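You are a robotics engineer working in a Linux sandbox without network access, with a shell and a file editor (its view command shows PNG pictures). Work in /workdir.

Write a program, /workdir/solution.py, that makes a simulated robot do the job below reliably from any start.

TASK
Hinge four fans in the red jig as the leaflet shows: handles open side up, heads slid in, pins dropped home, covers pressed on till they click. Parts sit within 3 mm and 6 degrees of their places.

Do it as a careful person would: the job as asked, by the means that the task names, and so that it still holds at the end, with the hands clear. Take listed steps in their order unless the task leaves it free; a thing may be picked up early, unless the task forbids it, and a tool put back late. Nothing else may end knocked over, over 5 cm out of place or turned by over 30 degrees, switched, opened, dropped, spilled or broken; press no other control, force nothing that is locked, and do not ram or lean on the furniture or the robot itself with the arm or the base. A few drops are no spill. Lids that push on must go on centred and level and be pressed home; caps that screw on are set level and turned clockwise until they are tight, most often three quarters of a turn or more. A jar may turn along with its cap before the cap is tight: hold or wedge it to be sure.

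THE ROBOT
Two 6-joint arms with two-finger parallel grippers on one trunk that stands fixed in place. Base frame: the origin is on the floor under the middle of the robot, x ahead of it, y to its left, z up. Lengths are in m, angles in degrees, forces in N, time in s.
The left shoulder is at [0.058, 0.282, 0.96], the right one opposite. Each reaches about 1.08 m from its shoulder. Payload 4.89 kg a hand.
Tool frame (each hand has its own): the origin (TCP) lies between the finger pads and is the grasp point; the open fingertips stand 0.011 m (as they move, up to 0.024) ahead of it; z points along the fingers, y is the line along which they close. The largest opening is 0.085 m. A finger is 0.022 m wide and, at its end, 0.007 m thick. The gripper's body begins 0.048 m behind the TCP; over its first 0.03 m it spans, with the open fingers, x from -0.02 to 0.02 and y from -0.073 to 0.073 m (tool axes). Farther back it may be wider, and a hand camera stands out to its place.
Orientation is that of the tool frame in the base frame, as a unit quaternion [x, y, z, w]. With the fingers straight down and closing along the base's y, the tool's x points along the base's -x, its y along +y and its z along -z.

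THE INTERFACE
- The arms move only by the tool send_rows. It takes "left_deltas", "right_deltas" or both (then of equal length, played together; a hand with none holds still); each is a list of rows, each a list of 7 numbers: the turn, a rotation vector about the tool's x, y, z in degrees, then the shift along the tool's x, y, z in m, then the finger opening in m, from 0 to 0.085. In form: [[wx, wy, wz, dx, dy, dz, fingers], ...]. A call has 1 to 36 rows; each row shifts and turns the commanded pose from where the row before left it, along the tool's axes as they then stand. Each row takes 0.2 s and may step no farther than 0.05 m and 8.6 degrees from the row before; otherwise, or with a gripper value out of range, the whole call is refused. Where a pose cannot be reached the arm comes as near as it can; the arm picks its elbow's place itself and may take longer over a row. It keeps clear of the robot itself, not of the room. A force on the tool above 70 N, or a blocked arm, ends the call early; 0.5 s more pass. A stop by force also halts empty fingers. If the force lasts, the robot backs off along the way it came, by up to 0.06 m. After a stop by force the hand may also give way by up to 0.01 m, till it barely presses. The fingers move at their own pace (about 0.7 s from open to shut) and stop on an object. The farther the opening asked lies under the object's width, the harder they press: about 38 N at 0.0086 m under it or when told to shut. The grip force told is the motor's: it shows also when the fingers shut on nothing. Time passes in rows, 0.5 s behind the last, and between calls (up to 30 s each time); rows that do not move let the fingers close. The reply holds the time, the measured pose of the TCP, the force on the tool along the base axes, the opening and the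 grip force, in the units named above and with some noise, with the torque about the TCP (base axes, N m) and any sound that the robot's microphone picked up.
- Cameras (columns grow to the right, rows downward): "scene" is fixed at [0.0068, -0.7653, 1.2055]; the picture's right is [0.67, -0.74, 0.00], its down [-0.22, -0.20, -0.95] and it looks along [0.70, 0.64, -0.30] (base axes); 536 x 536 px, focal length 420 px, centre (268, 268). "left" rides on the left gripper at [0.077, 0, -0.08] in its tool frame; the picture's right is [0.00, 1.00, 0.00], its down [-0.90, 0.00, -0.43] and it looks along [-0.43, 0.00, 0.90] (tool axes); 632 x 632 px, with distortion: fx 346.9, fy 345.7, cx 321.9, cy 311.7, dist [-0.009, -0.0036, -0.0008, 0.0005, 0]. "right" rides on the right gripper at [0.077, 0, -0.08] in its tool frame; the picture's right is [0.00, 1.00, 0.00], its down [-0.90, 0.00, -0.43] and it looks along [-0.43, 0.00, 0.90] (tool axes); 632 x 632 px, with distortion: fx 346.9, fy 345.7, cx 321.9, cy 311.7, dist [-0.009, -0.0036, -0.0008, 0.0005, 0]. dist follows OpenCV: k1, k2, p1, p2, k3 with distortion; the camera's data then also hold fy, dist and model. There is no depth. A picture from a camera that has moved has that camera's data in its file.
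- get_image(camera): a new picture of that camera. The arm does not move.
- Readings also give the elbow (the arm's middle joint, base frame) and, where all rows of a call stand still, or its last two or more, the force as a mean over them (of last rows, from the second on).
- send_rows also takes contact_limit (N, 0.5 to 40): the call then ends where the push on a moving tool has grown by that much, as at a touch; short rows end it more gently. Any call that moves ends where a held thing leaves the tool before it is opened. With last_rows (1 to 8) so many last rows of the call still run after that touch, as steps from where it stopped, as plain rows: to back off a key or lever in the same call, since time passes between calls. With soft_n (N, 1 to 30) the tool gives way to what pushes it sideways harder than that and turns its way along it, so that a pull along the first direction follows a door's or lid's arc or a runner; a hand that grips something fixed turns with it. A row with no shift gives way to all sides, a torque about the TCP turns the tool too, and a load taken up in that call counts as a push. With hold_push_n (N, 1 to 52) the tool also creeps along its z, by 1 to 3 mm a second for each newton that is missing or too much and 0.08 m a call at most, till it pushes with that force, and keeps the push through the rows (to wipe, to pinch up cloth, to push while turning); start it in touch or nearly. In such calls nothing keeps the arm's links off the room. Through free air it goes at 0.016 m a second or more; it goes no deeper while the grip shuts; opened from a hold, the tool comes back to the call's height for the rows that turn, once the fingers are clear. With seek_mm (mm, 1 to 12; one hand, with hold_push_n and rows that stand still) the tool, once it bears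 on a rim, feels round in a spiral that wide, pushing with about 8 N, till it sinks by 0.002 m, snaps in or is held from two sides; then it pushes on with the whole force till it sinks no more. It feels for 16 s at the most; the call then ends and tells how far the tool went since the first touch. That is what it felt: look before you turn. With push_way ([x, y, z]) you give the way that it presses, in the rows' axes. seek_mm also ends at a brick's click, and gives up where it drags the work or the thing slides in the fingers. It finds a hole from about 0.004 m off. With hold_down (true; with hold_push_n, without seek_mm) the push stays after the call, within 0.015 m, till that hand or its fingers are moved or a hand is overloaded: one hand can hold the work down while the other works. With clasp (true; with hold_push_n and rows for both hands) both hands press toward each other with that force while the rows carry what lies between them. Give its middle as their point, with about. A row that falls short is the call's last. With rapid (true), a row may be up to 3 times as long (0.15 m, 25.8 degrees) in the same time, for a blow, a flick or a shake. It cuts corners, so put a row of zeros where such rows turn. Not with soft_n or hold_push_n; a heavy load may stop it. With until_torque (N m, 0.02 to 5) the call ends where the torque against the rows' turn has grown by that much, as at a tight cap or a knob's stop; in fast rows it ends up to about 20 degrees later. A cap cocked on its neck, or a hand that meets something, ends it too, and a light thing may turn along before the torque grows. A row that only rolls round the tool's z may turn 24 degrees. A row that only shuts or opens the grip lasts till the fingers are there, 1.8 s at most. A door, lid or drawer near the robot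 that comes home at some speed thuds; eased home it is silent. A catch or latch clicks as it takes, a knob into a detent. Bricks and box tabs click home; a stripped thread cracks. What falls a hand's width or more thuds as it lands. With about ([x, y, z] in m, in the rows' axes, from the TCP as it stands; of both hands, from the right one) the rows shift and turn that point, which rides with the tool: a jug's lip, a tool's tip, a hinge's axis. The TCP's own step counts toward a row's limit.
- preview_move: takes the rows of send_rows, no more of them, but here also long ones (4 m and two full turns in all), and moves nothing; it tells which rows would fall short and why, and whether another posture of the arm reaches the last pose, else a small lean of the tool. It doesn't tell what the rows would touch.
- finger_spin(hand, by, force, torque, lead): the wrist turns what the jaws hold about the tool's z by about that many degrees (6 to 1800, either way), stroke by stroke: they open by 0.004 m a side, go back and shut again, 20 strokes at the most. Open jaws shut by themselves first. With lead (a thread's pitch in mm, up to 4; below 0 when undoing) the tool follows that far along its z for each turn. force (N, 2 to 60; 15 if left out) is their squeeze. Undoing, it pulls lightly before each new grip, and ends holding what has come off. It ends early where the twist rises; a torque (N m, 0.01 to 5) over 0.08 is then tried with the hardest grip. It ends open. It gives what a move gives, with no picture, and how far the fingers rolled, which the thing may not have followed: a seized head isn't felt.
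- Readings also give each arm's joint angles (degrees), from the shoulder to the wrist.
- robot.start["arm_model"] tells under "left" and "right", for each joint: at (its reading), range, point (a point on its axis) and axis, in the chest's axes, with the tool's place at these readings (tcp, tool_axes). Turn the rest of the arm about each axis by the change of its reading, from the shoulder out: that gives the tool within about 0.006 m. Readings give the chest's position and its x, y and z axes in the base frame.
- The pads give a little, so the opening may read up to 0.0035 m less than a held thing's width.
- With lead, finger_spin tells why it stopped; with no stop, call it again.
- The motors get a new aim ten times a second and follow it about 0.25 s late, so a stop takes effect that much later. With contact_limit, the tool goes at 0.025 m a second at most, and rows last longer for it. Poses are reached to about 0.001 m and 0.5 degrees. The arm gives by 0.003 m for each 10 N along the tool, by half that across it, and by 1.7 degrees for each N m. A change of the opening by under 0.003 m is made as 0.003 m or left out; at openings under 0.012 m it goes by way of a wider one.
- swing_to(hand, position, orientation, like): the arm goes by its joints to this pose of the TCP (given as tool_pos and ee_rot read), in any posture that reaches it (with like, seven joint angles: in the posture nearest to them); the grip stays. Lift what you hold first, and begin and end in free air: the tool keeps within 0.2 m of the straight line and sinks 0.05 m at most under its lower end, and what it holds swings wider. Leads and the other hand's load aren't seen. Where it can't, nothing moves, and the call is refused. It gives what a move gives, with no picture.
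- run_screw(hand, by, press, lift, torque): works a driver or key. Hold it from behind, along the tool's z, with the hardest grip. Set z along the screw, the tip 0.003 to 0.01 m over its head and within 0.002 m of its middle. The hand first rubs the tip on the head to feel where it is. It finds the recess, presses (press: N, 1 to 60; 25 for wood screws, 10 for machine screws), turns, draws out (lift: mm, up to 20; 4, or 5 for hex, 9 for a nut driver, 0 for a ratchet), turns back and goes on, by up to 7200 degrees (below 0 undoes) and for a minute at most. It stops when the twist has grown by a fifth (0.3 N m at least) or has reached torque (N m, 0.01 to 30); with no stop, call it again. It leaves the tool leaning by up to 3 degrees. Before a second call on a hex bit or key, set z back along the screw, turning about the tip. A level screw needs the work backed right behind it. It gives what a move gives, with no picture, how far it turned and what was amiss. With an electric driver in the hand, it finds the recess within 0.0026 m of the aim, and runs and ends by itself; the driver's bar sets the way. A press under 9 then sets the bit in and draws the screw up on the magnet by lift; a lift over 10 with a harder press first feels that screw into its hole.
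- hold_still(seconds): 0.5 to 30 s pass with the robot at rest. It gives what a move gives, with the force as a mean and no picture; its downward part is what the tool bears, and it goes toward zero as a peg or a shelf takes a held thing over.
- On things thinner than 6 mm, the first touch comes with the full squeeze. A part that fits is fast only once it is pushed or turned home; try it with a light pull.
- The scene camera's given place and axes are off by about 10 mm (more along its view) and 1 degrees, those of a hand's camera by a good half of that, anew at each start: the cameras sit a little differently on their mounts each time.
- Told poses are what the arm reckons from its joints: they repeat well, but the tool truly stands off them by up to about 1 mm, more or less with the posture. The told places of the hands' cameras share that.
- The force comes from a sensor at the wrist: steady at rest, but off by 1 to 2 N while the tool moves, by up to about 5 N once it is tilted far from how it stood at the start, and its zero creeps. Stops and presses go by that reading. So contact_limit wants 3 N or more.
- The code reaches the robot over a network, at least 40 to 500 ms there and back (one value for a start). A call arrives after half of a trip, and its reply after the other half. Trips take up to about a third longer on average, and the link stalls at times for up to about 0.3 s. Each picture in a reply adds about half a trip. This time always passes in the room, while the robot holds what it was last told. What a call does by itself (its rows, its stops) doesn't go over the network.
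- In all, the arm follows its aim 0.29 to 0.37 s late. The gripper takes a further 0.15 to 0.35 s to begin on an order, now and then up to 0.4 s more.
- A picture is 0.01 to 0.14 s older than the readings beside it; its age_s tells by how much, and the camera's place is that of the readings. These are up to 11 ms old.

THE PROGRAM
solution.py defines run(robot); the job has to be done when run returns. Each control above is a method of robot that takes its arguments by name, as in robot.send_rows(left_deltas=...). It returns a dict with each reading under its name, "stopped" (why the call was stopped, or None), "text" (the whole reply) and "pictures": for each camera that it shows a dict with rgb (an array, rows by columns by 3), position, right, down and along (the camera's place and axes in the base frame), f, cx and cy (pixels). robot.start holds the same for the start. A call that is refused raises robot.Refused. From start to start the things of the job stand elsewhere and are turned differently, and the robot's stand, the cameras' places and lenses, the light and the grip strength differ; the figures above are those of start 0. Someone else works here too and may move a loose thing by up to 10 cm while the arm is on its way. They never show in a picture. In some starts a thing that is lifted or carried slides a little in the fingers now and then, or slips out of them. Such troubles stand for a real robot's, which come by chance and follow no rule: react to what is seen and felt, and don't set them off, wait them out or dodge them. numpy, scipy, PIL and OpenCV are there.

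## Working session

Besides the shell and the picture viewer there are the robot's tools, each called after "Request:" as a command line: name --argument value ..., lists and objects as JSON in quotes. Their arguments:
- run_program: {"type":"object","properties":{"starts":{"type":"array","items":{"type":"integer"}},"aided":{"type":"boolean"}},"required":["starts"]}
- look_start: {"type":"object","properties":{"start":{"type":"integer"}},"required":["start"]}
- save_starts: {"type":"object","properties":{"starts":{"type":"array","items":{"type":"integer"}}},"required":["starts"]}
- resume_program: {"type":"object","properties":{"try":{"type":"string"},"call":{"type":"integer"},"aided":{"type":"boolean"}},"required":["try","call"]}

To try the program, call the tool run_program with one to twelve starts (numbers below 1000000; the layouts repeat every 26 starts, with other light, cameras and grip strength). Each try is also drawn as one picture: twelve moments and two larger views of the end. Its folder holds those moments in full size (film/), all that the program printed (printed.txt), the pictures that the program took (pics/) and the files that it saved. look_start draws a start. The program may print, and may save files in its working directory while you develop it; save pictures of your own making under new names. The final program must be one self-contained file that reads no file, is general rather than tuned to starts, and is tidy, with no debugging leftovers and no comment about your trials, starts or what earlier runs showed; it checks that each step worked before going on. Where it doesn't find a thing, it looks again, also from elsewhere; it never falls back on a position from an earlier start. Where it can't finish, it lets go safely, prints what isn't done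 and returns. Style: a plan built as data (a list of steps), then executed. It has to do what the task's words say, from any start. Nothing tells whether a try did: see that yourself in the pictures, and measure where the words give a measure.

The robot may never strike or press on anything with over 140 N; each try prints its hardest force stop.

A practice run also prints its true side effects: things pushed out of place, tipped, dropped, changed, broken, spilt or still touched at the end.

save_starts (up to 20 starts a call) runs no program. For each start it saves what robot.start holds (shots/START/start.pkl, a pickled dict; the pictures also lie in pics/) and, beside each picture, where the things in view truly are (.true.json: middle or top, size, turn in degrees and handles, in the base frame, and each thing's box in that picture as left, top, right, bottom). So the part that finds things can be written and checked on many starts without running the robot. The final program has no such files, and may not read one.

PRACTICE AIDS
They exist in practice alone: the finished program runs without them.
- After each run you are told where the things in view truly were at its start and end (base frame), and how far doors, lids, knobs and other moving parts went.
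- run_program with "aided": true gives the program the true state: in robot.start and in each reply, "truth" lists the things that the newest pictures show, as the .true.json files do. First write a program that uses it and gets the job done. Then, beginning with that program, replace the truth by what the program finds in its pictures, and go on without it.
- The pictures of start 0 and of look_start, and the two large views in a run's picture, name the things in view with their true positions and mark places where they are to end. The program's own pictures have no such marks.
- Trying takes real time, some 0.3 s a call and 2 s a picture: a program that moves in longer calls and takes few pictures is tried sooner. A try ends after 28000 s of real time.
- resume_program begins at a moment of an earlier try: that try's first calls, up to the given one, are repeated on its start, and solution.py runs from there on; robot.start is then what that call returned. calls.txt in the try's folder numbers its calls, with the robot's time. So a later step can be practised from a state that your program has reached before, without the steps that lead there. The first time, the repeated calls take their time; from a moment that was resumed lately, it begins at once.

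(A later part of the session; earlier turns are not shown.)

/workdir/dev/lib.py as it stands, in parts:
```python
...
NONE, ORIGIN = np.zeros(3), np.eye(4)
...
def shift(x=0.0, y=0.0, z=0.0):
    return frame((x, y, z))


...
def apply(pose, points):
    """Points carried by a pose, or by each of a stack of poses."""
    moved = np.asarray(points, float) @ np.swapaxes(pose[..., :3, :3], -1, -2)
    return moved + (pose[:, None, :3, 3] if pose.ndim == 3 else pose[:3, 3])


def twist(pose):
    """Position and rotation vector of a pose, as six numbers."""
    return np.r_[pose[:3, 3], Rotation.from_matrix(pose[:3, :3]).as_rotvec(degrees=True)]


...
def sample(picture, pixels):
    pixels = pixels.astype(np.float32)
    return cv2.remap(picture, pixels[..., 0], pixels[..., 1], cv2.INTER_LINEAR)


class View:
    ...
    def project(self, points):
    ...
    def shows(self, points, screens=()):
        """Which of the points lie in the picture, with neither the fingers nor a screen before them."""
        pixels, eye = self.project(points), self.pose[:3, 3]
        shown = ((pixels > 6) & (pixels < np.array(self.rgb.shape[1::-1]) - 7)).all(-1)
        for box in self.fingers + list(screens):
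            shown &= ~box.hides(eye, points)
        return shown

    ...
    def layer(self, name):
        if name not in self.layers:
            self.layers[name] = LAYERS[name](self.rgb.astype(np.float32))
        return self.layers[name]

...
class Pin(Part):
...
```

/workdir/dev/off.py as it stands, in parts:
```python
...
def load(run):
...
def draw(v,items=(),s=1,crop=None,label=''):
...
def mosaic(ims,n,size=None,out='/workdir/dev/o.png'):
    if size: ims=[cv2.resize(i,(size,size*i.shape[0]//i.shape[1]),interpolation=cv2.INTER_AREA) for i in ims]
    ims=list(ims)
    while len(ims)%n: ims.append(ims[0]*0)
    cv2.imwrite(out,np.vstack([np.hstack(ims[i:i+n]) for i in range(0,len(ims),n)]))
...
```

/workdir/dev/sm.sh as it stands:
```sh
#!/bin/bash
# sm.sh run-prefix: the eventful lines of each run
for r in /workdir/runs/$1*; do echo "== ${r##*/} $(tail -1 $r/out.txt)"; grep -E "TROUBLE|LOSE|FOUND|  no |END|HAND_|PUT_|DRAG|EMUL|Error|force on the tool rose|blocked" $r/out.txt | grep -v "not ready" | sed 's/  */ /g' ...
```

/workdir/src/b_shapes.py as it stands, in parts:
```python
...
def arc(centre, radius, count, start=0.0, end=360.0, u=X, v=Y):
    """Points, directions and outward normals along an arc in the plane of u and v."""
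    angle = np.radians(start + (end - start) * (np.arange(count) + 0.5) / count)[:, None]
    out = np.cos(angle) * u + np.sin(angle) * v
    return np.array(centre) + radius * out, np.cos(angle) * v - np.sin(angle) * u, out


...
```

```bash
cd /workdir; cat dev/off.py; N=60 W=170 dev/sm.sh 021_start4;  N=60 W=170 dev/sm.sh 021_start5; N=40 W=170 dev/sm.sh 021_start0
```

```text
import sys,pickle,glob,json; sys.path.insert(0,'/workdir/dev')
from lib import *
np.set_printoptions(precision=2,suppress=True,linewidth=200)
class Rob:
    def __init__(s,n=0): s.start=pickle.load(open(f'/workdir/shots/{n%26}/start.pkl','rb'))
class Cam: pass
def load(run):
    run=glob.glob(f'/workdir/runs/{run}')[0]; d=pickle.load(open(f'{run}/views.pkl','rb')); V=[]
    files=[f for f in sorted(glob.glob(f'{run}/pics/*.png'),key=lambda f:int(f.split('/')[-1].split('_')[0])) if '/000_' not in f]
    files=files[-len(d['views']):] if len(files)>=len(d['views']) else files
    for n,(e,f) in enumerate(zip(d['views'],files)):
        v=View.__new__(View); a=Cam(); a.name,a.mount,a.mount_error=e['arm'],e['mount'],e['mount_error']
        v.__dict__.update(told=e['told'],arm=a,gap=e['gap'],rgb=cv2.imread(f)[:,:,::-1].copy(),focal=e['focal'],centre=e['centre'],lens=e['lens'],layers={},tag=f"c{e['call']}",n=n,file=f,origin=e['origin']); v.tool=v.told@inverse(a.mount); v.fingers=[b.moved(v.tool,0.5) for b in finger_boxes(v.gap)]
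        v.fits=[f[1:4] for f in d["fits"] if f[0]==n]; V.append(v)
    return V
SH={k.name:k.shape for k in KINDS}; SH['jig']=JIG
def best(v): return [(SH[k],max([f for f in v.fits if f[0]==k],key=lambda f:f[2])[1]) for k in dict.fromkeys(f[0] for f in v.fits)]
def truth(s):
    th={}
    for f in glob.glob(f'/workdir/shots/{s%26}/pics/*.true.json'):
        for t in json.load(open(f))['things']: th[(t['name'],tuple(t['centre']))]=t
    return {k:[(np.array(t['centre'])*1000,t['yaw']) for kk,t in sorted(th.items()) if kk[0]==n] for k,n in dict(handle='open fan handle',head='loose fan head',pin='hinge pin',cover='grey handle cover').items()}
def draw(v,items=(),s=1,crop=None,label=''):
    im=cv2.resize(v.rgb[:,:,::-1],None,fx=s,fy=s,interpolation=cv2.INTER_CUBIC); c=None
    for shape,pose in items:
        P,px,n,sd=v.edges(shape,pose)
        if not len(P): continue
        off,ct,_=v.nearest_edges(shape.layer,px,n,sd,1.5); c=px.mean(0) if c is None else c
        for q,o,k in zip(px,off,ct): cv2.circle(im,tuple(np.round(((q+.5)*s-.5)*16).astype(int)),14,(0,255,0) if abs(o)<.7 and k>4 else (0,0,255),-1,shift=4)
    if crop:
        if not np.isscalar(crop): c=v.project(np.array(crop[0],float)); crop=crop[1]
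        c=np.clip(c if c is not None else (316,316),crop/2,632-crop/2); x,y=(c-crop/2).astype(int)*s; im=im[y:y+crop*s,x:x+crop*s]
    im=im[::-1,::-1].copy(); cv2.putText(im,f'{v.n} {v.tag} {label}',(5,15),0,0.5,(0,255,255),1); return im
def mosaic(ims,n,size=None,out='/workdir/dev/o.png'):
    if size: ims=[cv2.resize(i,(size,size*i.shape[0]//i.shape[1]),interpolation=cv2.INTER_AREA) for i in ims]
    ims=list(ims)
    while len(ims)%n: ims.append(ims[0]*0)
    cv2.imwrite(out,np.vstack([np.hstack(ims[i:i+n]) for i in range(0,len(ims),n)]))
def ray(v,uv):
    K=np.array([[v.focal[0],0,v.centre[0]],[0,v.focal[1],v.centre[1]],[0,0,1]]); q=cv2.undistortPoints(np.array(uv,float).reshape(1,1,2),K,v.lens).ravel(); return unit(v.pose[:3,:3]@np.r_[q,1])
def tri(obs):
    A=np.zeros((3,3)); b=np.zeros(3)
    for v,uv in obs: r=ray(v,631-np.array(uv,float)); M=np.eye(3)-np.outer(r,r); A+=M; b+=M@v.pose[:3,3]
    return np.linalg.solve(A,b)
def boxes(v,bs,im=None,s=1):
    im=cv2.resize(v.rgb[:,:,::-1],None,fx=s,fy=s,interpolation=cv2.INTER_CUBIC)
    for b in bs:
        c=b.corners
        if ((c-v.pose[:3,3])@v.pose[:3,2]).min()<20: continue
        q=((v.project(c)+.5)*s-.5).round().astype(int)
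        for i in range(8):
            for k in(1,2,4):
                if not i&k: cv2.line(im,tuple(q[i]),tuple(q[i|k]),(0,255,0),1,cv2.LINE_AA)
    return im[::-1,::-1].copy()
== 021_start4 [807 2136] RESULT 24 of 32
[78 192] EMULATED DROP handle
[79 200] TROUBLE the left arm was held up: the held thing left the tool
[79 200] LOSE handle None [-31.6 92.7 40.7 0.3 -0.2 90. ] was let go (0.96, 113)
[93 245] FOUND handle v31-35 [-31. 93. 15.] [-22.9 121.7 29.9 6.7 -19.1 70.4]
[178 443] EMULATED DROP head
[179 448] TROUBLE the right arm was held up: the held thing left the tool
[179 448] PUT_DOWN
[181 454] LOSE head None [ 43.2 -439.3 47.9 0.1 0.3 -3.9] was let go (0.96, 98)
[193 484] LOSE head None [ -37.6 -333. 32.3 0. 0.5 -10.4] is not where it was (0.06, 492)
[193 484] FOUND head v58-62 [ 43. -439. 15.] [ 37.8 -433.3 32.2 -0.6 0.4 6.4]
[193 484] FOUND head v58-62 [ 43. -439. 15.] [ -82.4 -417.9 32.1 -1.8 -73.3 -22.9]
[210 536] LOSE head None [ -82.4 -417.9 32.1 -1.8 -73.3 -22.9] is not where it was (0.33, 88)
[210 536] TROUBLE the head is not where it was
[220 565] FOUND head v68-72 [ -82. -418. 15.] [ -82.3 -418. 32. -0.2 0.4 -24.9]
[245 631] EMULATED DROP pin
[246 637] TROUBLE the left arm was held up: the held thing left the tool
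[246 637] LOSE pin None [-85.5 171.9 53.2 -0.1 -0.1 -0.1] was let go (0.62, 84)
[262 684] FOUND pin v79-83 [-85. 172. 15.] [-92.8 135.1 7.1 0. -78.7 -79.3]
[266 706] TROUBLE the pin has moved
[273 718] TROUBLE the pin is not to be seen in the fingers
[273 718] PUT_DOWN
[274 722] LOSE pin None [-92. 139. 5.9 1. -79.6 -80. ] was let go (0.6, 88)
[290 768] FOUND pin v87-91 [-89. 124. 15.] [-91.1 136.5 2.9 180. -89.5 97.7]
[389 987] EMULATED DROP cover
[390 994] TROUBLE the right arm was held up: the held thing left the tool
[390 994] LOSE cover None [ 0.1 113.3 75. 0. -0.1 90.2] was let go (1.0, 44)
[403 1027] FOUND cover v111-115 [ 0. 113. 15.] [-0.9 44.9 54.6 3.1 0. 0.2]
[411 1049] TROUBLE the right arm was held up: stopped in row 21 (right hand): the held thing left the tool; the commanded pose is now the measured one
[411 1049] LOSE cover None [ -0.5 -74. 79.3 -0.3 0.1 -89.8] was let go (0.82, 45)
[424 1082] no cover v118-122 [ -0. -74. 15.] 
[424 1082] no cover v118-122 [ -0. -74. 15.] 
[434 1116] FOUND cover v123-127 [-50. 0. 15.] [ -0. -49.1 56.6 8.4 -0.2 0. ]
[442 1139] TROUBLE the right arm was held up: stopped in row 22 (right hand): the held thing left the tool; the commanded pose is now the measured one
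[442 1139] LOSE cover None [ 0.5 -158.7 75.2 0.1 -0. -86. ] was let go (0.72, 47)
[455 1172] FOUND cover v130-134 [ 1. -159. 15.] [ 0.2 -134.4 54.7 -4.3 0. 0.2]
[463 1197] LOSE cover -135.0 [ 0.2 -134.4 54.7 -4.3 0. 0.2] does not go home (0.72, 47)
[463 1197] TROUBLE the cover does not go home
[473 1224] FOUND cover v135-139 [ 0. -134. 15.] [ 0.3 -134.5 54.4 -2.8 -0.1 0.3]
[481 1250] LOSE cover -135.0 [ 0.3 -134.5 54.4 -2.8 -0.1 0.3] does not go home (0.72, 47)
[481 1250] TROUBLE the cover does not go home
[491 1277] FOUND cover v140-144 [ 0. -135. 15.] [ 0.5 -134. 54.5 -6.3 -0. 0.2]
[497 1292] LOSE cover None [ 0.4 -135. 54.5 -6.3 -0. 0.3] did not come between the fingers (0.88, 26)
[497 1292] TROUBLE the cover did not come between the fingers
[497 1292] TROUBLE no cover lies in the lane
[497 1292] TROUBLE no cover lies in the lane
[497 1292] TROUBLE no cover lies in the lane
[497 1292] TROUBLE no cover lies in the lane
[507 1319] FOUND cover v146-150 [ 0. -135. 15.] [ 0.6 -135.5 54.6 4.6 0.1 0.3]
[513 1336] LOSE cover None [ 0.3 -135.2 54.8 4.6 0.1 -0.1] did not come between the fingers (0.76, 45)
[513 1336] TROUBLE the cover did not come between the fingers
[523 1362] FOUND cover v152-156 [ 0. -135. 15.] [ 0.4 -135.4 54.5 1.8 -0.1 0.1]
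[529 1378] LOSE cover None [ 0.5 -135.3 54.8 1.8 -0.1 -0.3] did not come between the fingers (0.73, 45)
[529 1378] TROUBLE the cover did not come between the fingers
[539 1405] no cover v158-162 [ 0. -135. 15.] 
[539 1405] no cover v158-162 [ 0. -135. 15.] 
[549 1439] FOUND cover v163-167 [ -50. -250. 15.] [ 0.5 -135.2 54.8 -3.6 0. 0.2]
[555 1455] LOSE cover None [ 0.3 -135. 55. -3.6 0. 0.1] did not come between the fingers (0.76, 45)
[555 1455] TROUBLE the cover did not come between the fingers
[565 1482] FOUND cover v169-173 [ 0. -135. 15.] [ 0.4 -134.9 54.4 -3.6 -0. 0. ]
[571 1498] LOSE cover None [ 0.3 -135.4 54.6 -3.6 -0. 0.4] did not come between the fingers (0.76, 45)
== 021_start5 [678 1641] RESULT 24 of 32
[62 141] EMULATED DROP handle
[63 146] TROUBLE the right arm was held up: the held thing left the tool
[63 146] LOSE handle None [ 43.8 236. 23.3 -0.4 6.2 41.1] was let go (0.99, 129)
[78 189] FOUND handle v27-31 [ 45. 237. 15.] [ 67.4 241.7 -0.4 -0.1 -0. 16.4]
[171 408] EMULATED DROP head
[172 411] TROUBLE the head did not come up with the hand
[172 411] LOSE head None [ -72.1 -268.7 64.6 -0.6 0.1 5.8] was let go (0.94, 95)
[184 439] FOUND head v53-57 [ -72. -269. 15.] [ -71.4 -274.4 32.3 -0.5 0.1 7.2]
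[238 551] EMULATED DROP pin
[239 556] TROUBLE the right arm was held up: the held thing left the tool
[239 556] LOSE pin None [-67.7 172. 69.1 -0.2 0. -0.7] was let go (0.56, 84)
[252 587] FOUND pin v72-76 [-68. 172. 15.] [-88.8 169.7 3.4 -0. -89.2 -83.5]
[302 708] LOSE pin 45.0 [45.2 45.6 54.3 -0. 0.1 0.5] does not go home (0.97, 77)
[302 708] TROUBLE the pin does not go home
[312 733] FOUND pin v86-90 [45. 46. 15.] [ 68.2 34.7 10.6 180. -28.5 25.2]
[367 825] TROUBLE the pin does not go in
[367 825] PUT_DOWN
[369 831] LOSE pin None [-78.8 1.1 26.1 -1.4 0.1 0.4] was let go (0.89, 110)
[382 861] FOUND pin v101-105 [-79. 1. 15.] [-57.5 -1.5 10.7 -0. -77.4 179. ]
[389 883] LOSE pin None [-58.1 -2. 10.6 -0.3 -77.4 178.9] did not come between the fingers (0.56, 52)
[389 883] TROUBLE the pin did not come between the fingers
[399 908] FOUND pin v107-111 [-74. -2. 15.] [-58. -2.4 10.4 0. -77.2 179.6]
[406 929] LOSE pin None [-58.3 -3.1 10.3 -0.2 -77.3 179.6] did not come between the fingers (0.56, 52)
[406 929] TROUBLE the pin did not come between the fingers
[416 954] FOUND pin v113-117 [-74. -3. 15.] [-58.4 -5.5 10.7 -0. -76.7 177.1]
[423 976] LOSE pin None [-58.6 -5.8 10.6 -0.3 -76.7 177.1] did not come between the fingers (0.54, 52)
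[423 976] TROUBLE the pin did not come between the fingers
[433 1000] FOUND pin v119-123 [-74. -5. 15.] [ -58.6 -4.7 10.3 0. -77.4 -179.9]
[440 1020] END ('spot', np.float64(24.8)) [-115. 179. 3.5 -0. -87. 90. ]
[453 1046] TROUBLE the pin is not to be seen in the fingers
[453 1046] PUT_DOWN
[454 1050] LOSE pin None [-114.7 179.4 3.6 3.2 -87.1 87. ] was let go (0.5, 66)
[457 1054] TROUBLE no pin lies in the lane
[457 1054] TROUBLE no pin lies in the lane
[457 1054] TROUBLE no pin lies in the lane
[457 1054] TROUBLE no pin lies in the lane
[457 1054] TROUBLE no pin lies in the lane
[470 1095] FOUND pin v129-133 [-115. 195. 15.] [-114.4 179.9 3.2 -0. -89.9 92. ]
[479 1123] TROUBLE the pin is not to be seen in the fingers
[479 1123] PUT_DOWN
[480 1126] LOSE pin None [-112.4 178.6 3. -109.7 -89.9 -158.1] was let go (0.45, 64)
[493 1158] FOUND pin v136-140 [-113. 195. 15.] [-112.6 179.4 3.8 0. -89.6 94.7]
[501 1180] TROUBLE the pin is not to be seen in the fingers
[501 1180] PUT_DOWN
[502 1183] LOSE pin None [-113. 179.9 4.2 4.1 -89.3 90.6] was let go (0.45, 58)
[519 1229] FOUND pin v143-147 [-114. 196. 15.] [-112.6 179.3 2.9 180. -88.8 -85.9]
[551 1310] TROUBLE the pin is not to be seen in the fingers
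[551 1310] PUT_DOWN
[553 1315] LOSE pin None [ -22.2 -199.7 32.7 -0.1 -0.2 -0.7] was let go (0.63, 125)
[566 1345] FOUND pin v155-159 [ -22. -200. 15.] [ -22.5 -199.7 33.1 -0.1 0.4 -0. ]
[590 1396] LOSE pin -135.0 [ 45.6 -134.8 54.2 0.1 0.1 -0.3] does not go home (0.97, 77)
[590 1396] TROUBLE the pin does not go home
[600 1421] no pin v165-169 [ 46. -135. 15.] 
[600 1421] no pin v165-169 [ 46. -135. 15.] 
[610 1454] no pin v170-174 [ 12. -125. 15.] 
[610 1454] no pin v170-174 [ 12. -125. 15.] 
[620 1487] no pin v175-179 [ 138. -125. 15.] 
[620 1487] no pin v175-179 [ 138. -125. 15.] 
[630 1519] FOUND pin v180-184 [ 12. -250. 15.] [ 45.1 -135.3 56.7 -7.4 -9.1 1.2]
[630 1519] TROUBLE no loose pin is within reach
== 021_start0 [433 1029] RESULT 28 of 32
[78 191] EMULATED DROP handle
[79 195] TROUBLE the handle did not come up with the hand
[79 195] LOSE handle None [105.2 288.5 30.6 0. -0. -0.1] was let go (0.99, 136)
[91 225] FOUND handle v30-34 [105. 288. 15.] [104. 288.4 0.1 0.1 -0. -0.6]
[130 317] END ('spot', np.float64(6.8)) [-61. 476. 0. 0. 0. 180.]
[192 451] EMULATED DROP head
[193 459] TROUBLE the right arm was held up: the held thing left the tool
[193 459] LOSE head None [111.5 -50.2 74.1 0. 0.1 -0.3] was let go (0.97, 91)
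[205 488] FOUND head v60-64 [112. -50. 15.] [118.9 -56.7 39.9 -13.2 -0.8 -4. ]
[284 651] EMULATED DROP pin
[285 656] TROUBLE the right arm was held up: the held thing left the tool
[285 656] LOSE pin None [-85.3 -56.3 65. 0.2 -0.1 0.4] was let go (0.54, 98)
[298 686] FOUND pin v83-87 [-85. -56. 15.] [-78.4 -80.5 6. 0. -82.6 -90.9]
[317 731] TROUBLE no loose pin is within reach
[317 731] TROUBLE no loose pin is within reach
[317 731] TROUBLE no loose pin is within reach
[317 731] TROUBLE no loose pin is within reach
[317 731] TROUBLE no loose pin is within reach
[317 731] TROUBLE no loose pin is within reach
[317 731] TROUBLE no pin lies in the lane
[317 731] TROUBLE no pin lies in the lane
[317 731] TROUBLE no pin lies in the lane
[317 731] TROUBLE no pin lies in the lane
[317 731] TROUBLE no pin lies in the lane
[317 731] TROUBLE no pin lies in the lane
[371 854] EMULATED DROP cover
[372 861] TROUBLE the left arm was held up: the held thing left the tool
[372 861] LOSE cover None [ -0.7 131. 74.9 0.1 0.1 89.8] was let go (1.0, 45)
[388 908] FOUND cover v102-106 [ -1. 131. 15.] [ -1. 134.9 54.7 -2.1 0. 0. ]
[396 932] LOSE cover 135.0 [ -1. 134.9 54.7 -2.1 0. 0. ] does not go home (1.0, 45)
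[396 932] TROUBLE the cover does not go home
[406 959] FOUND cover v107-111 [ -1. 135. 15.] [ 1.7 205.8 17.1 -4. -14.9 -81.1]
```

```bash
cd /workdir; awk -F'[][ ]' '$2>=236 && $2<=460' runs/021_start5/out.txt | sed 's/  */ /g' | cut -c1-170 | grep -v "not ready" | head -130
```

```text
[237 551] load pin v71 d [-0.03 0.21 2.29 -0.83 0.6 -0. ] sc [0.76, 0.85] w 6.8
[238 551] EMULATED DROP pin
[239 556] right STOP the held thing left the tool at [-69.45 171.75 77.77] F [ 0.4 -0.3 -0.4] w 0.0
[239 556] TROUBLE the right arm was held up: the held thing left the tool
[239 556] LOSE pin None [-67.7 172. 69.1 -0.2 0. -0.7] was let go (0.56, 84)
[242 562] STEP mount pin 135.0
[242 562] SEARCH pin [-67.7 172. 69.1 -0.2 0. -0.7] from v 72
[252 587] FOUND pin v72-76 [-68. 172. 15.] [-88.8 169.7 3.4 -0. -89.2 -83.5]
[252 587] grip pin left cost 12.3 at [-88.8 169.7 3.4 -0. -89.2 -83.5] start 0.0 10.0 hold 61 3.0 lean 51
[257 610] see pin v77 [-88.9 169.5 3.4 0.1 -89.3 -83.6] d [-0.01 -0.13 -0.13 -0.07 -0.12 -0. ] sc 0.44 66
[262 618] load pin v78 d [-1.42 0.29 -0.01 0.38 0. -0.39] sc [0.67, 0.76] w 6.8
[265 628] load pin v79 d [ 0.01 -0.55 -0.97 -0.32 -0.01 0.4 ] sc [0.95, 0.75] w 6.8
[265 628] see handle v79 [ -0.6 135. 14.9 -0.1 -0. -0.5] d [ 0.47 0.01 -0.32 -0.03 -0.1 0.07] sc 0.99 112
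[266 630] ease left 0.22 [0.03 0.21 0.21] F [ 0.8 -1.7 0.5]
[267 632] ease left -0.17 [-0.07 0.12 -0.17] F [ 0.9 -2.4 0.4]
[270 636] STEP press_home pin 135.0
[272 643] left STOP stopped in row 9 (left hand): touch at [ 46.44 133.95 80.43] F [-0.9 -1.3 2.3] w 0.0
[274 648] press 8 N: height over seat 0.14
[275 648] see handle v80 [ -0.2 135. 14.6 -0.1 0. 0.4] d [ 0.43 -0.02 -0.27 -0.01 0.04 0.92] sc 0.95 116
[275 648] STEP mount pin 45.0
[275 648] grip pin right cost 1.5 at [-142.2 7.9 36.1 -0.3 -0.3 0. ] start 0.0 10.0 hold 8 0.0 lean 8
[280 667] see pin v81 [-142.2 8. 36.1 -0.3 -0.4 -0. ] d [ 0.01 0.1 -0.08 -0.06 -0.11 -0. ] sc 0.61 92
[285 674] load pin v82 d [ 0. 0.02 0.39 -0.28 -0. 0. ] sc [0.66, 0.64] w 6.8
[287 679] load pin v83 d [-0.04 0.09 0.83 -0.32 0.6 0. ] sc [0.47, 0.53] w 6.8
[287 679] see handle v83 [-0.9 45.2 15. -0. 0.1 0.5] d [-0.13 -0.2 -0.22 -0. 0.03 0.05] sc 1.0 93
[288 681] ease left 0.29 [ 0.06 -0.37 0.27] F [ 0.2 -0.5 0. ]
[289 683] ease left -0.66 [ 0.33 -0.26 -0.66] F [ 0.4 -0.4 0. ]
[292 688] STEP press_home pin 45.0
[294 694] right STOP stopped in row 9 (right hand): touch at [45.18 45.57 78.2 ] F [ 0.1 -0.4 -0.4] w 0.0
[296 698] press 8 N: height over seat -0.38
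[297 698] see handle v84 [-0.4 45. 14.9 -0. 0.1 0.2] d [ 0.49 -0.2 -0.09 0. -0. -0.32] sc 0.95 85
[299 703] right STOP stopped in row 9 (right hand): touch at [45.38 45.17 78. ] F [ 0.6 -0.6 0.2] w 0.0
[301 708] press 20 N: height over seat -0.48
[302 708] see handle v85 [-0.4 45.2 14.9 -0. 0.1 0.2] d [-0.02 0.18 -0.02 0. 0. 0.06] sc 0.97 77
[302 708] LOSE pin 45.0 [45.2 45.6 54.3 -0. 0.1 0.5] does not go home (0.97, 77)
[302 708] TROUBLE the pin does not go home
[302 708] STEP mount pin 45.0
[302 708] SEARCH pin [45.2 45.6 54.3 -0. 0.1 0.5] from v 86
[312 733] FOUND pin v86-90 [45. 46. 15.] [ 68.2 34.7 10.6 180. -28.5 25.2]
[312 733] grip pin right cost 1.5 at [-139.9 -32. 35.9 -0.6 -0.3 0. ] start 0.0 10.0 hold 8 0.0 lean 8
[314 744] see pin v91 [-139.8 -31.7 35.9 -0.6 -0.3 -0. ] d [ 0.09 0.37 -0.03 0.06 -0.06 -0. ] sc 0.55 92
[319 752] load pin v92 d [ 0. 0.14 0.86 -0.41 0. -0. ] sc [0.72, 0.7] w 6.8
[321 757] load pin v93 d [ 0. 0. 1.08 0.12 0. -0. ] sc [0.56, 0.56] w 6.8
[321 757] see handle v93 [-0.7 45. 15. -0.1 0.1 0.2] d [-0.07 0.01 0.01 0. 0.01 -0.03] sc 0.98 93
[322 759] ease left -0.52 [ 0.16 0.36 -0.48] F [ 0.5 -0.2 -0.3]
[323 760] right STOP stopped in row 3 (right hand): touch at [43.8 45.16 95.9 ] F [ 0.6 -0.5 0.7] w 6.8
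[323 760] ease left 14.84 [ 0.15 0.14 14.84] F [ 0.6 -0.5 0.7]
[327 766] load pin v94 d [ 0. -0.01 -0. -0.05 0. 0. ] sc [0.55, 0.5] w 6.8
[327 766] see handle v94 [-0.7 45. 15. -0.1 0.1 0.2] d [-0.03 -0.04 0.02 0. 0.03 0. ] sc 0.98 93
[328 768] ease left -0.19 [ 0.18 0.29 -0.19] F [ 0.4 -0.6 0. ]
[329 769] right STOP stopped in row 3 (right hand): touch at [43.7 45.16 95.8 ] F [-0.3 -0.3 1.1] w 6.8
[329 769] ease left 14.74 [ 0.06 0.17 14.74] F [-0.3 -0.3 1.1]
[333 775] load pin v95 d [-0. 0.01 -0.96 -0.24 -0. 0. ] sc [0.53, 0.57] w 6.8
[333 775] see handle v95 [-0.5 45. 15. -0.1 0.1 0.2] d [0.17 0.02 0. 0. 0.02 0.06] sc 0.99 93
[334 776] ease left 0.67 [-0.37 0.08 0.55] F [ 0.1 -0.6 0.4]
[335 778] right STOP stopped in row 4 (right hand): touch at [45.7 45.06 95.8 ] F [ 0.4 -1. 1. ] w 6.8
[335 778] ease left 14.71 [ 0.01 0.06 14.72] F [ 0.4 -1. 1. ]
[339 783] load pin v96 d [-0. 0.09 -0.15 -0.35 -0. -0. ] sc [0.62, 0.55] w 6.8
[339 783] see handle v96 [-0.6 45.1 15. -0.1 0.1 0.2] d [-0.04 0.11 -0. 0.01 0.02 0.01] sc 0.97 95
[340 785] ease left 0.15 [ 0.01 -0.45 0.14] F [0.6 0. 0. ]
[341 786] right STOP stopped in row 3 (right hand): touch at [42. 44.36 96. ] F [ 0.1 -0.5 0.8] w 6.8
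[341 786] ease left 14.92 [-0.02 -0.56 14.91] F [ 0.1 -0.5 0.8]
[345 792] load pin v97 d [-0. 0.03 0.12 -0.19 -0. 0. ] sc [0.57, 0.48] w 6.8
[345 792] see handle v97 [-0.6 45. 14.9 -0.1 0.2 0.2] d [ 0. -0.05 -0.09 0.01 0.04 -0.05] sc 0.96 95
[346 794] ease left 0.6 [-0.49 0.09 0.38] F [ 0.3 -0.5 0.1]
[347 795] right STOP stopped in row 3 (right hand): touch at [46.8 44.86 96. ] F [ 0. -0.5 0.8] w 6.8
[347 795] ease left 14.92 [-0.66 0.07 14.9 ] F [ 0. -0.5 0.8]
[351 801] load pin v98 d [-0.06 0.13 -7.01 -0.34 -0.6 -0.01] sc [0.55, 0.54] w 6.8
[351 801] see handle v98 [-0.7 45. 14.9 -0.1 0.2 0.2] d [-0.15 -0.07 0.05 -0. 0. 0.02] sc 0.89 104
[352 802] ease left 0.17 [0.47 0.42 0.62] F [0.3 0. 0.1]
[353 804] right STOP stopped in row 4 (right hand): touch at [40.9 44.76 96.8 ] F [ 0.3 -0.2 1. ] w 6.8
[353 804] ease left 15.79 [ 0.56 0.27 15.78] F [ 0.3 -0.2 1. ]
[357 810] load pin v99 d [-0. -0.02 -0.4 0.05 -0. 0. ] sc [0.57, 0.57] w 6.8
[357 810] see handle v99 [-0.7 44.9 15. -0.1 0.2 0.2] d [ 0.02 -0.07 0.03 -0. 0.01 -0.01] sc 0.88 113
[358 812] ease left -0.31 [-0.22 0.05 -0.33] F [ 0. -0.9 0.1]
[359 813] right STOP stopped in row 5 (right hand): touch at [44.2 45.86 95.8 ] F [ 1.2 -1. 0.7] w 6.8
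[359 813] ease left 14.77 [ 0.16 -0.36 14.77] F [ 1.2 -1. 0.7]
[363 819] load pin v100 d [ 0. 0.28 0.91 -1.14 -0. -0.02] sc [0.58, 0.52] w 6.8
[363 819] see handle v100 [-0.9 45.3 15.2 -0.1 0.2 0.5] d [-0.17 0.38 0.22 -0.01 -0.01 0.32] sc 0.89 110
[364 821] ease left 0.33 [-0.01 -0.08 0.37] F [ 0.1 -1. 0. ]
[365 822] right STOP stopped in row 5 (right hand): touch at [44.3 42.86 95.7 ] F [ 0.2 -0.1 0.8] w 6.8
[365 822] ease left 14.61 [ 0.45 0.11 14.61] F [ 0.2 -0.1 0.8]
[367 825] TROUBLE the pin does not go in
[367 825] PUT_DOWN
[369 831] right STOP stopped in row 8 (right hand): touch at [-80.29 0.26 42.67] F [ 0.3 -0.8 0.6] w 6.8
[369 831] LOSE pin None [-78.8 1.1 26.1 -1.4 0.1 0.4] was let go (0.89, 110)
[372 836] STEP mount pin 45.0
[372 836] SEARCH pin [-78.8 1.1 26.1 -1.4 0.1 0.4] from v 101
[382 861] FOUND pin v101-105 [-79. 1. 15.] [-57.5 -1.5 10.7 -0. -77.4 179. ]
[382 861] grip pin right cost 28.7 at [-57.5 -1.5 10.7 -0. -77.4 179. ] start 1.0 4.0 hold 65 6.0 lean 2
[384 874] see pin v106 [-58.1 -2. 10.6 -0.3 -77.4 178.9] d [-0.01 0.55 -0.57 -0.35 -0.05 -0. ] sc 0.56 52
[389 883] LOSE pin None [-58.1 -2. 10.6 -0.3 -77.4 178.9] did not come between the fingers (0.56, 52)
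[389 883] TROUBLE the pin did not come between the fingers
[389 883] STEP mount pin 45.0
[389 883] SEARCH pin [-58.1 -2. 10.6 -0.3 -77.4 178.9] from v 107
[399 908] FOUND pin v107-111 [-74. -2. 15.] [-58. -2.4 10.4 0. -77.2 179.6]
[399 908] grip pin right cost 29.0 at [-58. -2.4 10.4 0. -77.2 179.6] start 1.0 4.0 hold 65 6.0 lean 2
[401 920] see pin v112 [-58.3 -3.1 10.3 -0.2 -77.3 179.6] d [-0.04 0.7 -0.36 -0.22 -0.04 -0. ] sc 0.56 52
[406 929] LOSE pin None [-58.3 -3.1 10.3 -0.2 -77.3 179.6] did not come between the fingers (0.56, 52)
[406 929] TROUBLE the pin did not come between the fingers
[406 929] STEP mount pin 45.0
[406 929] SEARCH pin [-58.3 -3.1 10.3 -0.2 -77.3 179.6] from v 113
[416 954] FOUND pin v113-117 [-74. -3. 15.] [-58.4 -5.5 10.7 -0. -76.7 177.1]
[416 954] grip pin right cost 28.7 at [-58.4 -5.5 10.7 -0. -76.7 177.1] start 1.0 4.0 hold 65 6.0 lean 2
[418 966] see pin v118 [-58.6 -5.8 10.6 -0.3 -76.7 177.1] d [-0.02 0.33 -0.22 -0.27 -0.03 -0. ] sc 0.54 52
[423 976] LOSE pin None [-58.6 -5.8 10.6 -0.3 -76.7 177.1] did not come between the fingers (0.54, 52)
[423 976] TROUBLE the pin did not come between the fingers
[423 976] STEP mount pin 45.0
[423 976] SEARCH pin [-58.6 -5.8 10.6 -0.3 -76.7 177.1] from v 119
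[433 1000] FOUND pin v119-123 [-74. -5. 15.] [ -58.6 -4.7 10.3 0. -77.4 -179.9]
[433 1000] grip pin right cost 31.2 at [ -58.6 -4.7 10.3 0. -77.4 -179.9] start 1.0 4.0 hold 63 6.0 lean 13
[435 1013] see pin v124 [-59. -5.7 10.3 0.2 -77.3 176.1] d [ 0.11 1.03 -0.42 -3.72 0.07 -0.87] sc 0.47 57
[440 1020] load pin v125 d [ 0.35 -0.1 0.08 0.52 0. -1.18] sc [0.5, 0.58] w 6.8
[440 1020] END ('spot', np.float64(24.8)) [-115. 179. 3.5 -0. -87. 90. ]
[442 1025] load pin v126 d [-0.18 -0.08 -0.01 -0.42 -0.01 0.1 ] sc [0.56, 0.58] w 6.8
[443 1027] ease left 2.53 [ 2.51 -0.55 -0.1 ] F [-1.3 -2.2 4.7]
[446 1033] grip pin right cost 12.1 at [-115. 179. 3.5 -0. -87. 90. ] start 0.0 10.0 hold 61 3.0 lean 49
[448 1039] see pin v127 [-114.7 179.4 3.5 0.5 -87.1 90. ] d [ 0.04 -0.33 -0.44 0.45 -0.06 -0. ] sc 0.5 66
[453 1046] TROUBLE the pin is not to be seen in the fingers
[453 1046] PUT_DOWN
[454 1050] right STOP stopped in row 11 (right hand): touch at [-114.59 171.14 25.1 ] F [ 0.4 -0.9 0.9] w 6.8
[454 1050] LOSE pin None [-114.7 179.4 3.6 3.2 -87.1 87. ] was let go (0.5, 66)
[457 1054] STEP press_home pin 45.0
[457 1054] TROUBLE no pin lies in the lane
[457 1054] STEP press_home pin 45.0
[457 1054] TROUBLE no pin lies in the lane
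[457 1054] STEP press_home pin 45.0
[457 1054] TROUBLE no pin lies in the lane
[457 1054] STEP press_home pin 45.0
[457 1054] TROUBLE no pin lies in the lane
```

```bash
cd /workdir/dev; cat > t.py <<'E'
from off import *
V=load('021_start5')
ims=[]
for n,seat in ((80,(45.8,135.3,54)),(84,(45.6,45.2,54.2)),(85,(45.6,45.4,54.2)),(93,(45.3,45.2,54.2)),(163,(45.6,-134.8,54.2)),(164,(45.6,-134.8,54.2))):
    v=V[n]; ims.append(draw(v,[],s=6,crop=(seat,70)))
    rings = np.array([arc(NONE, radius, 36)[0] for radius in (0.8, 1.6, 2.4, 6.5)])
    grey = sample(v.layer('grey'), v.project(apply(shift(*seat), rings)))
    print(n,np.median(grey[-1]),np.percentile(grey[:-1],20),grey[-1].min())
mosaic(ims,3,420)
E
python3 t.py
```

```text
80 172.38803 114.93932 165.9375
84 194.45215 147.27591 94.61035
85 176.88574 132.84122 47.671875
93 179.19954 160.08255 129.76823
163 187.09944 145.88718 134.61978
164 187.76172 147.24426 48.75
```

View /workdir/dev/o.png

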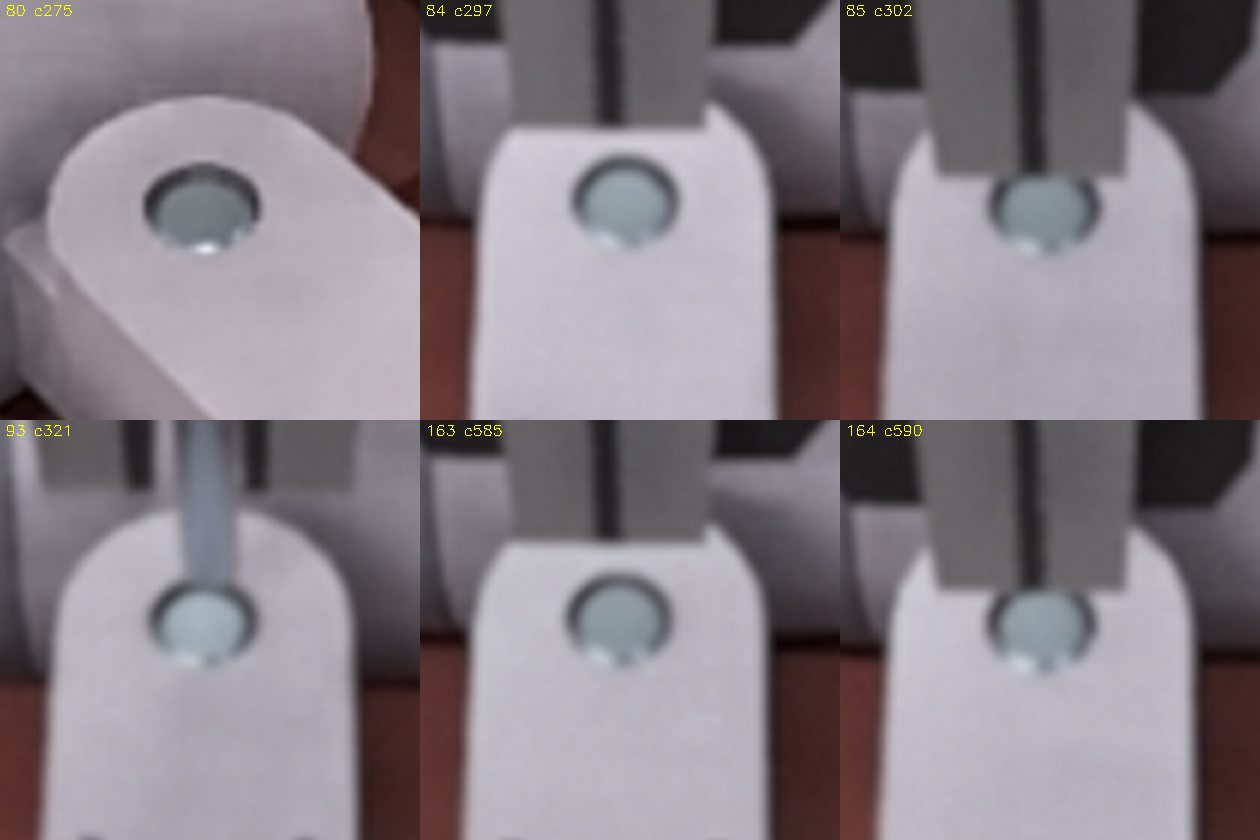

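```bash
cd /workdir; grep -n "see pin\|load pin\|TROUBLE" runs/021_start5/out.txt | sed -n '/v127/,$p' | cut -c1-150 | grep -v "no pin lies" | head -20; grep -n "see pin\|load pin\|TROUBLE\|grip pin" runs/021_start4/out.txt | sed -n '3,14p' | cut -c1-150; cd dev; cat > t.py <<'E'
from off import *
V=load('021_start5'); W=load('021_start4')
ims=[]
for v in (V[78],V[79],V[125],V[128],V[135],V[142],V[154],W[86]):
    fs=[f for f in v.fits if f[0]=='pin']; f=max(fs,key=lambda f:f[2])
    ims.append(draw(v,[(Pin.shape,f[1])],s=4,crop=(apply(f[1],Pin.middle),130),label=f'{f[2]:.2f}'))
mosaic(ims,4,380)
E
python3 t.py
```

```text
231:[448 1039]   see pin v127 [-114.7  179.4    3.5    0.5  -87.1   90. ] d [ 0.04 -0.33 -0.44  0.45 -0.06 -0.  ] sc 0.5 66
232:[453 1046] TROUBLE the pin is not to be seen in the fingers
250:[474 1115]   see pin v134 [-113.9  179.4    3.2    1.4  -89.9   91. ] d [-0.02 -0.49  0.46  0.31  0.02 -0.  ] sc 0.45 64
251:[479 1123] TROUBLE the pin is not to be seen in the fingers
259:[496 1172]   see pin v141 [-113.   179.3    3.8   -0.   -89.5   94.7] d [-0.02  0.49  0.02 -0.1   0.12 -0.  ] sc 0.45 58
260:[501 1180] TROUBLE the pin is not to be seen in the fingers
268:[523 1250]   see pin v148 [-112.1  179.3    2.9  179.6  -88.8  -85.8] d [-0.02 -0.49  0.03 -0.3   0.08 -0.  ] sc 0.44 64
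269:[528 1258]   load pin v149 d [-2.1   0.69 -0.17  0.29 -0.6  -1.03] sc [0.44, 0.54] w 6.8
270:[532 1271]   load pin v150 d [ 0.   -0.19 -1.38  0.87  0.01  0.09] sc [0.74, 0.63] w 6.8
280:[544 1297]   see pin v152 [-138.2  -71.9   36.    -1.     0.1   -0. ] d [-0.43  0.01 -0.07 -0.19 -0.09  0.  ] sc 0.63 125
281:[549 1304]   load pin v153 d [-0.    0.31  0.83  0.76 -0.    0.02] sc [0.77, 0.56] w 6.8
282:[551 1310] TROUBLE the pin is not to be seen in the fingers
290:[568 1356]   see pin v160 [ -23.3 -199.9   33.    -0.1    0.5   -0. ] d [-0.79 -0.2  -0.15  0.04  0.05 -0.  ] sc 0.75 118
291:[573 1363]   load pin v161 d [-0.01  0.26  1.04 -1.38 -0.   -0.01] sc [0.88, 0.89] w 6.8
292:[575 1367]   load pin v162 d [-0.   -0.02 -0.1  -0.05 -0.   -0.  ] sc [0.82, 0.46] w 6.8
304:[590 1396] TROUBLE the pin does not go home
314:[630 1519] TROUBLE no loose pin is within reach
316:[630 1519] TROUBLE no loose pin is within reach
318:[630 1519] TROUBLE no loose pin is within reach
320:[630 1519] TROUBLE no loose pin is within reach
107:[210 536] TROUBLE the head is not where it was
123:[235 604]  grip pin left cost 1.6 at [-116.2  -36.8   35.9   -0.3    0.3   -0. ] start 0.0 10.0 hold 8 0.0 lean 8
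124:[239 623]   see pin v77 [-115.2  -36.9   36.     0.3    0.2    0. ] d [ 0.95 -0.08  0.07  0.61 -0.06  0.  ] sc 0.62 84
125:[244 631]   load pin v78 d [-0.    0.28  0.13 -1.63  0.01 -0.01] sc [0.7, 0.68] w 6.7
128:[246 637] TROUBLE the left arm was held up: the held thing left the tool
133:[262 684]  grip pin left cost 7.1 at [-92.8 135.1   7.1   0.  -78.7 -79.3] start 0.0 10.0 hold 50 0.0 lean 41
134:[266 706]   see pin v84 [-93.  140.2   6.6   0.  -79.  -73.3] d [-1.45  0.84  4.91  5.89 -0.25  1.16] sc 0.54 37
135:[266 706] TROUBLE the pin has moved
137:[266 706]  grip pin left cost 7.9 at [-93.  140.2   6.6   0.  -79.  -73.3] start 0.0 10.0 hold 50 0.0 lean 41
138:[268 710]   see pin v85 [-92.8 139.3   6.    0.1 -79.4 -79.3] d [-0.43 -0.07 -1.03 -5.8  -0.4  -1.13] sc 0.6 88
139:[273 718] TROUBLE the pin is not to be seen in the fingers
146:[290 768]  grip pin left cost 13.9 at [-91.1 136.5   2.9 180.  -89.5  97.7] start 0.0 10.0 hold 71 6.0 lean 52
```

View /workdir/dev/o.png

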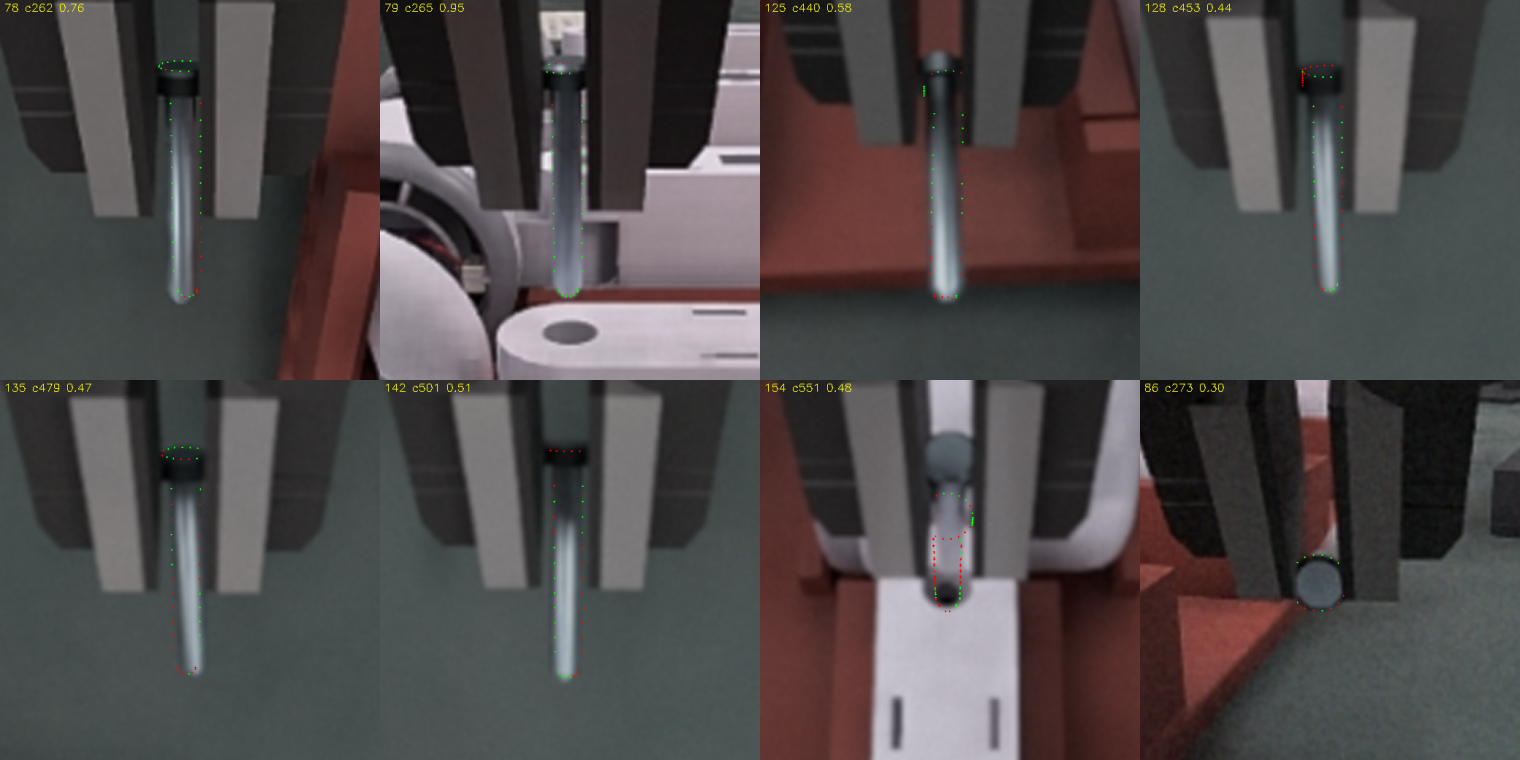

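```bash
cd /workdir/dev; grep -h "load pin" ../runs/0{16,17,20}_start{1,2,14,15,22,23,25}/out.txt 2>/dev/null | sed 's/.*d \[//; s/\] sc/ /; s/[][,]//g' | awk '{ if ($3>1.6||$3<-1.6) print $3,$7,$8,$10}' | tr '\n' ';'; echo; cat > t.py <<'E'
from off import *
ims=[]
for run,k in (('021_start0',None),('021_start4',None)):
    V=load(run); d=pickle.load(open(f'../runs/{run}/views.pkl','rb'))
    s=[s for s in d['searches'] if s['kind']=='pin'][0]
    for v in V[s['first']:s['last']][:4]:
        ims.append(draw(v,[(Pin.outline,s['found'])],s=4,crop=(apply(s['found'],Pin.middle),110)))
mosaic(ims,4,380)
E
python3 t.py
```

```text
-1.63 0.96 0.86 6.7;1.92 0.66 0.67 6.9;1.65 0.68 0.68 6.7;-14.58 0.61 0.63 6.7;-2.52 0.69 0.87 6.7;2.46 0.92 0.91 6.7;
```

View /workdir/dev/o.png

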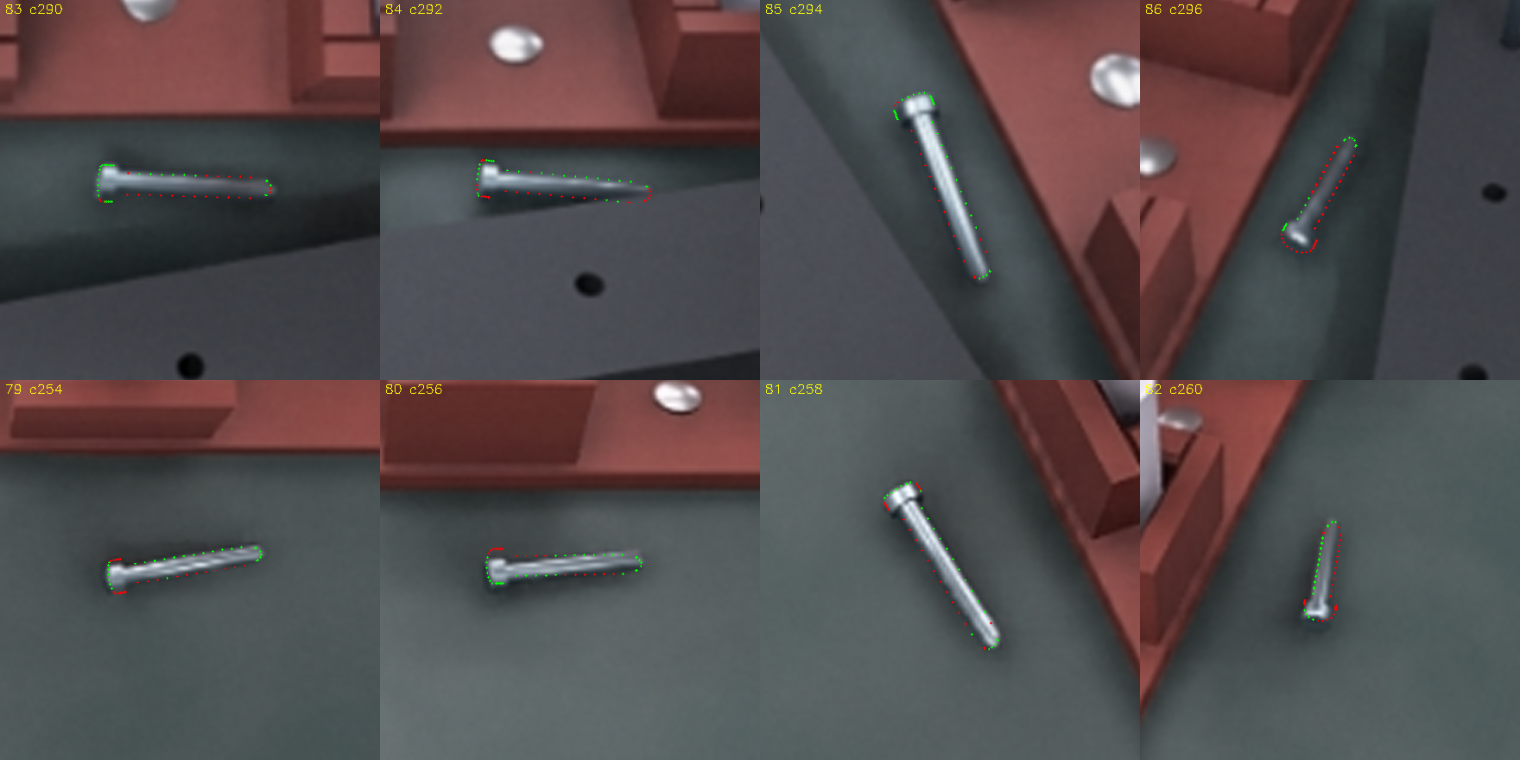

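```bash
cd /workdir/dev; cat > t.py <<'E'
from off import *
import glob,os
def plain(pose,v):
    x=np.r_[np.linspace(-46,-20,10),np.linspace(20,46,10)]
    pts=apply(pose,np.array([[(a,y,-1.5) for a in x] for y in (-6.5,0,6.5)]).reshape(-1,3))
    g=sample(v.layer('grey'),v.project(pts)[None])[0].reshape(3,-1); ok=v.shows(pts).reshape(3,-1).all(0)
    if ok.sum()<8: return np.nan
    r=g[1]/np.maximum(g[0],g[2]); return np.percentile(r[ok],25)
for run in sorted(glob.glob('../runs/0[12][019]_*')):
    if not os.path.exists(run+'/views.pkl'): continue
    d=pickle.load(open(run+'/views.pkl','rb')); S=[s for s in d.get('searches',[]) if s['kind']=='cover' and s['found'] is not None]
    if not S: continue
    V=load(os.path.basename(run))
    for s in S[:6]:
        p=s['found']; print(os.path.basename(run),np.round(twist(p),0),np.round([plain(p,v) for v in V[s['first']:s['last']]],2))
E
python3 t.py
```

```text
021_start0 [ -1. 135.  55.  -2.   0.   0.] [0.47 0.6  0.28 0.35 0.62]
021_start0 [  2. 206.  17. -14. -10. -81.] [0.99 0.99 0.99 0.99 0.99]
021_start3 [ -1. 100.  57.   2.   2.  90.] [0.98 0.99 1.   1.   0.98]
021_start4 [-1. 45. 55.  3.  0.  0.] [0.46 0.36 0.42 0.51 0.45]
021_start4 [ -0. -49.  57.   8.  -0.   0.] [0.32 0.36 0.43 0.54 0.35]
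021_start4 [   0. -134.   55.   -4.    0.    0.] [0.33 0.5  0.24 0.3  0.51]
021_start4 [   0. -134.   54.   -3.   -0.    0.] [0.33 0.54 0.25 0.29 0.62]
021_start4 [   1. -134.   55.   -6.   -0.    0.] [0.34 0.58 0.24 0.32 0.6 ]
021_start4 [   1. -135.   55.    5.    0.    0.] [0.33 0.55 0.36 0.34 0.62]
```

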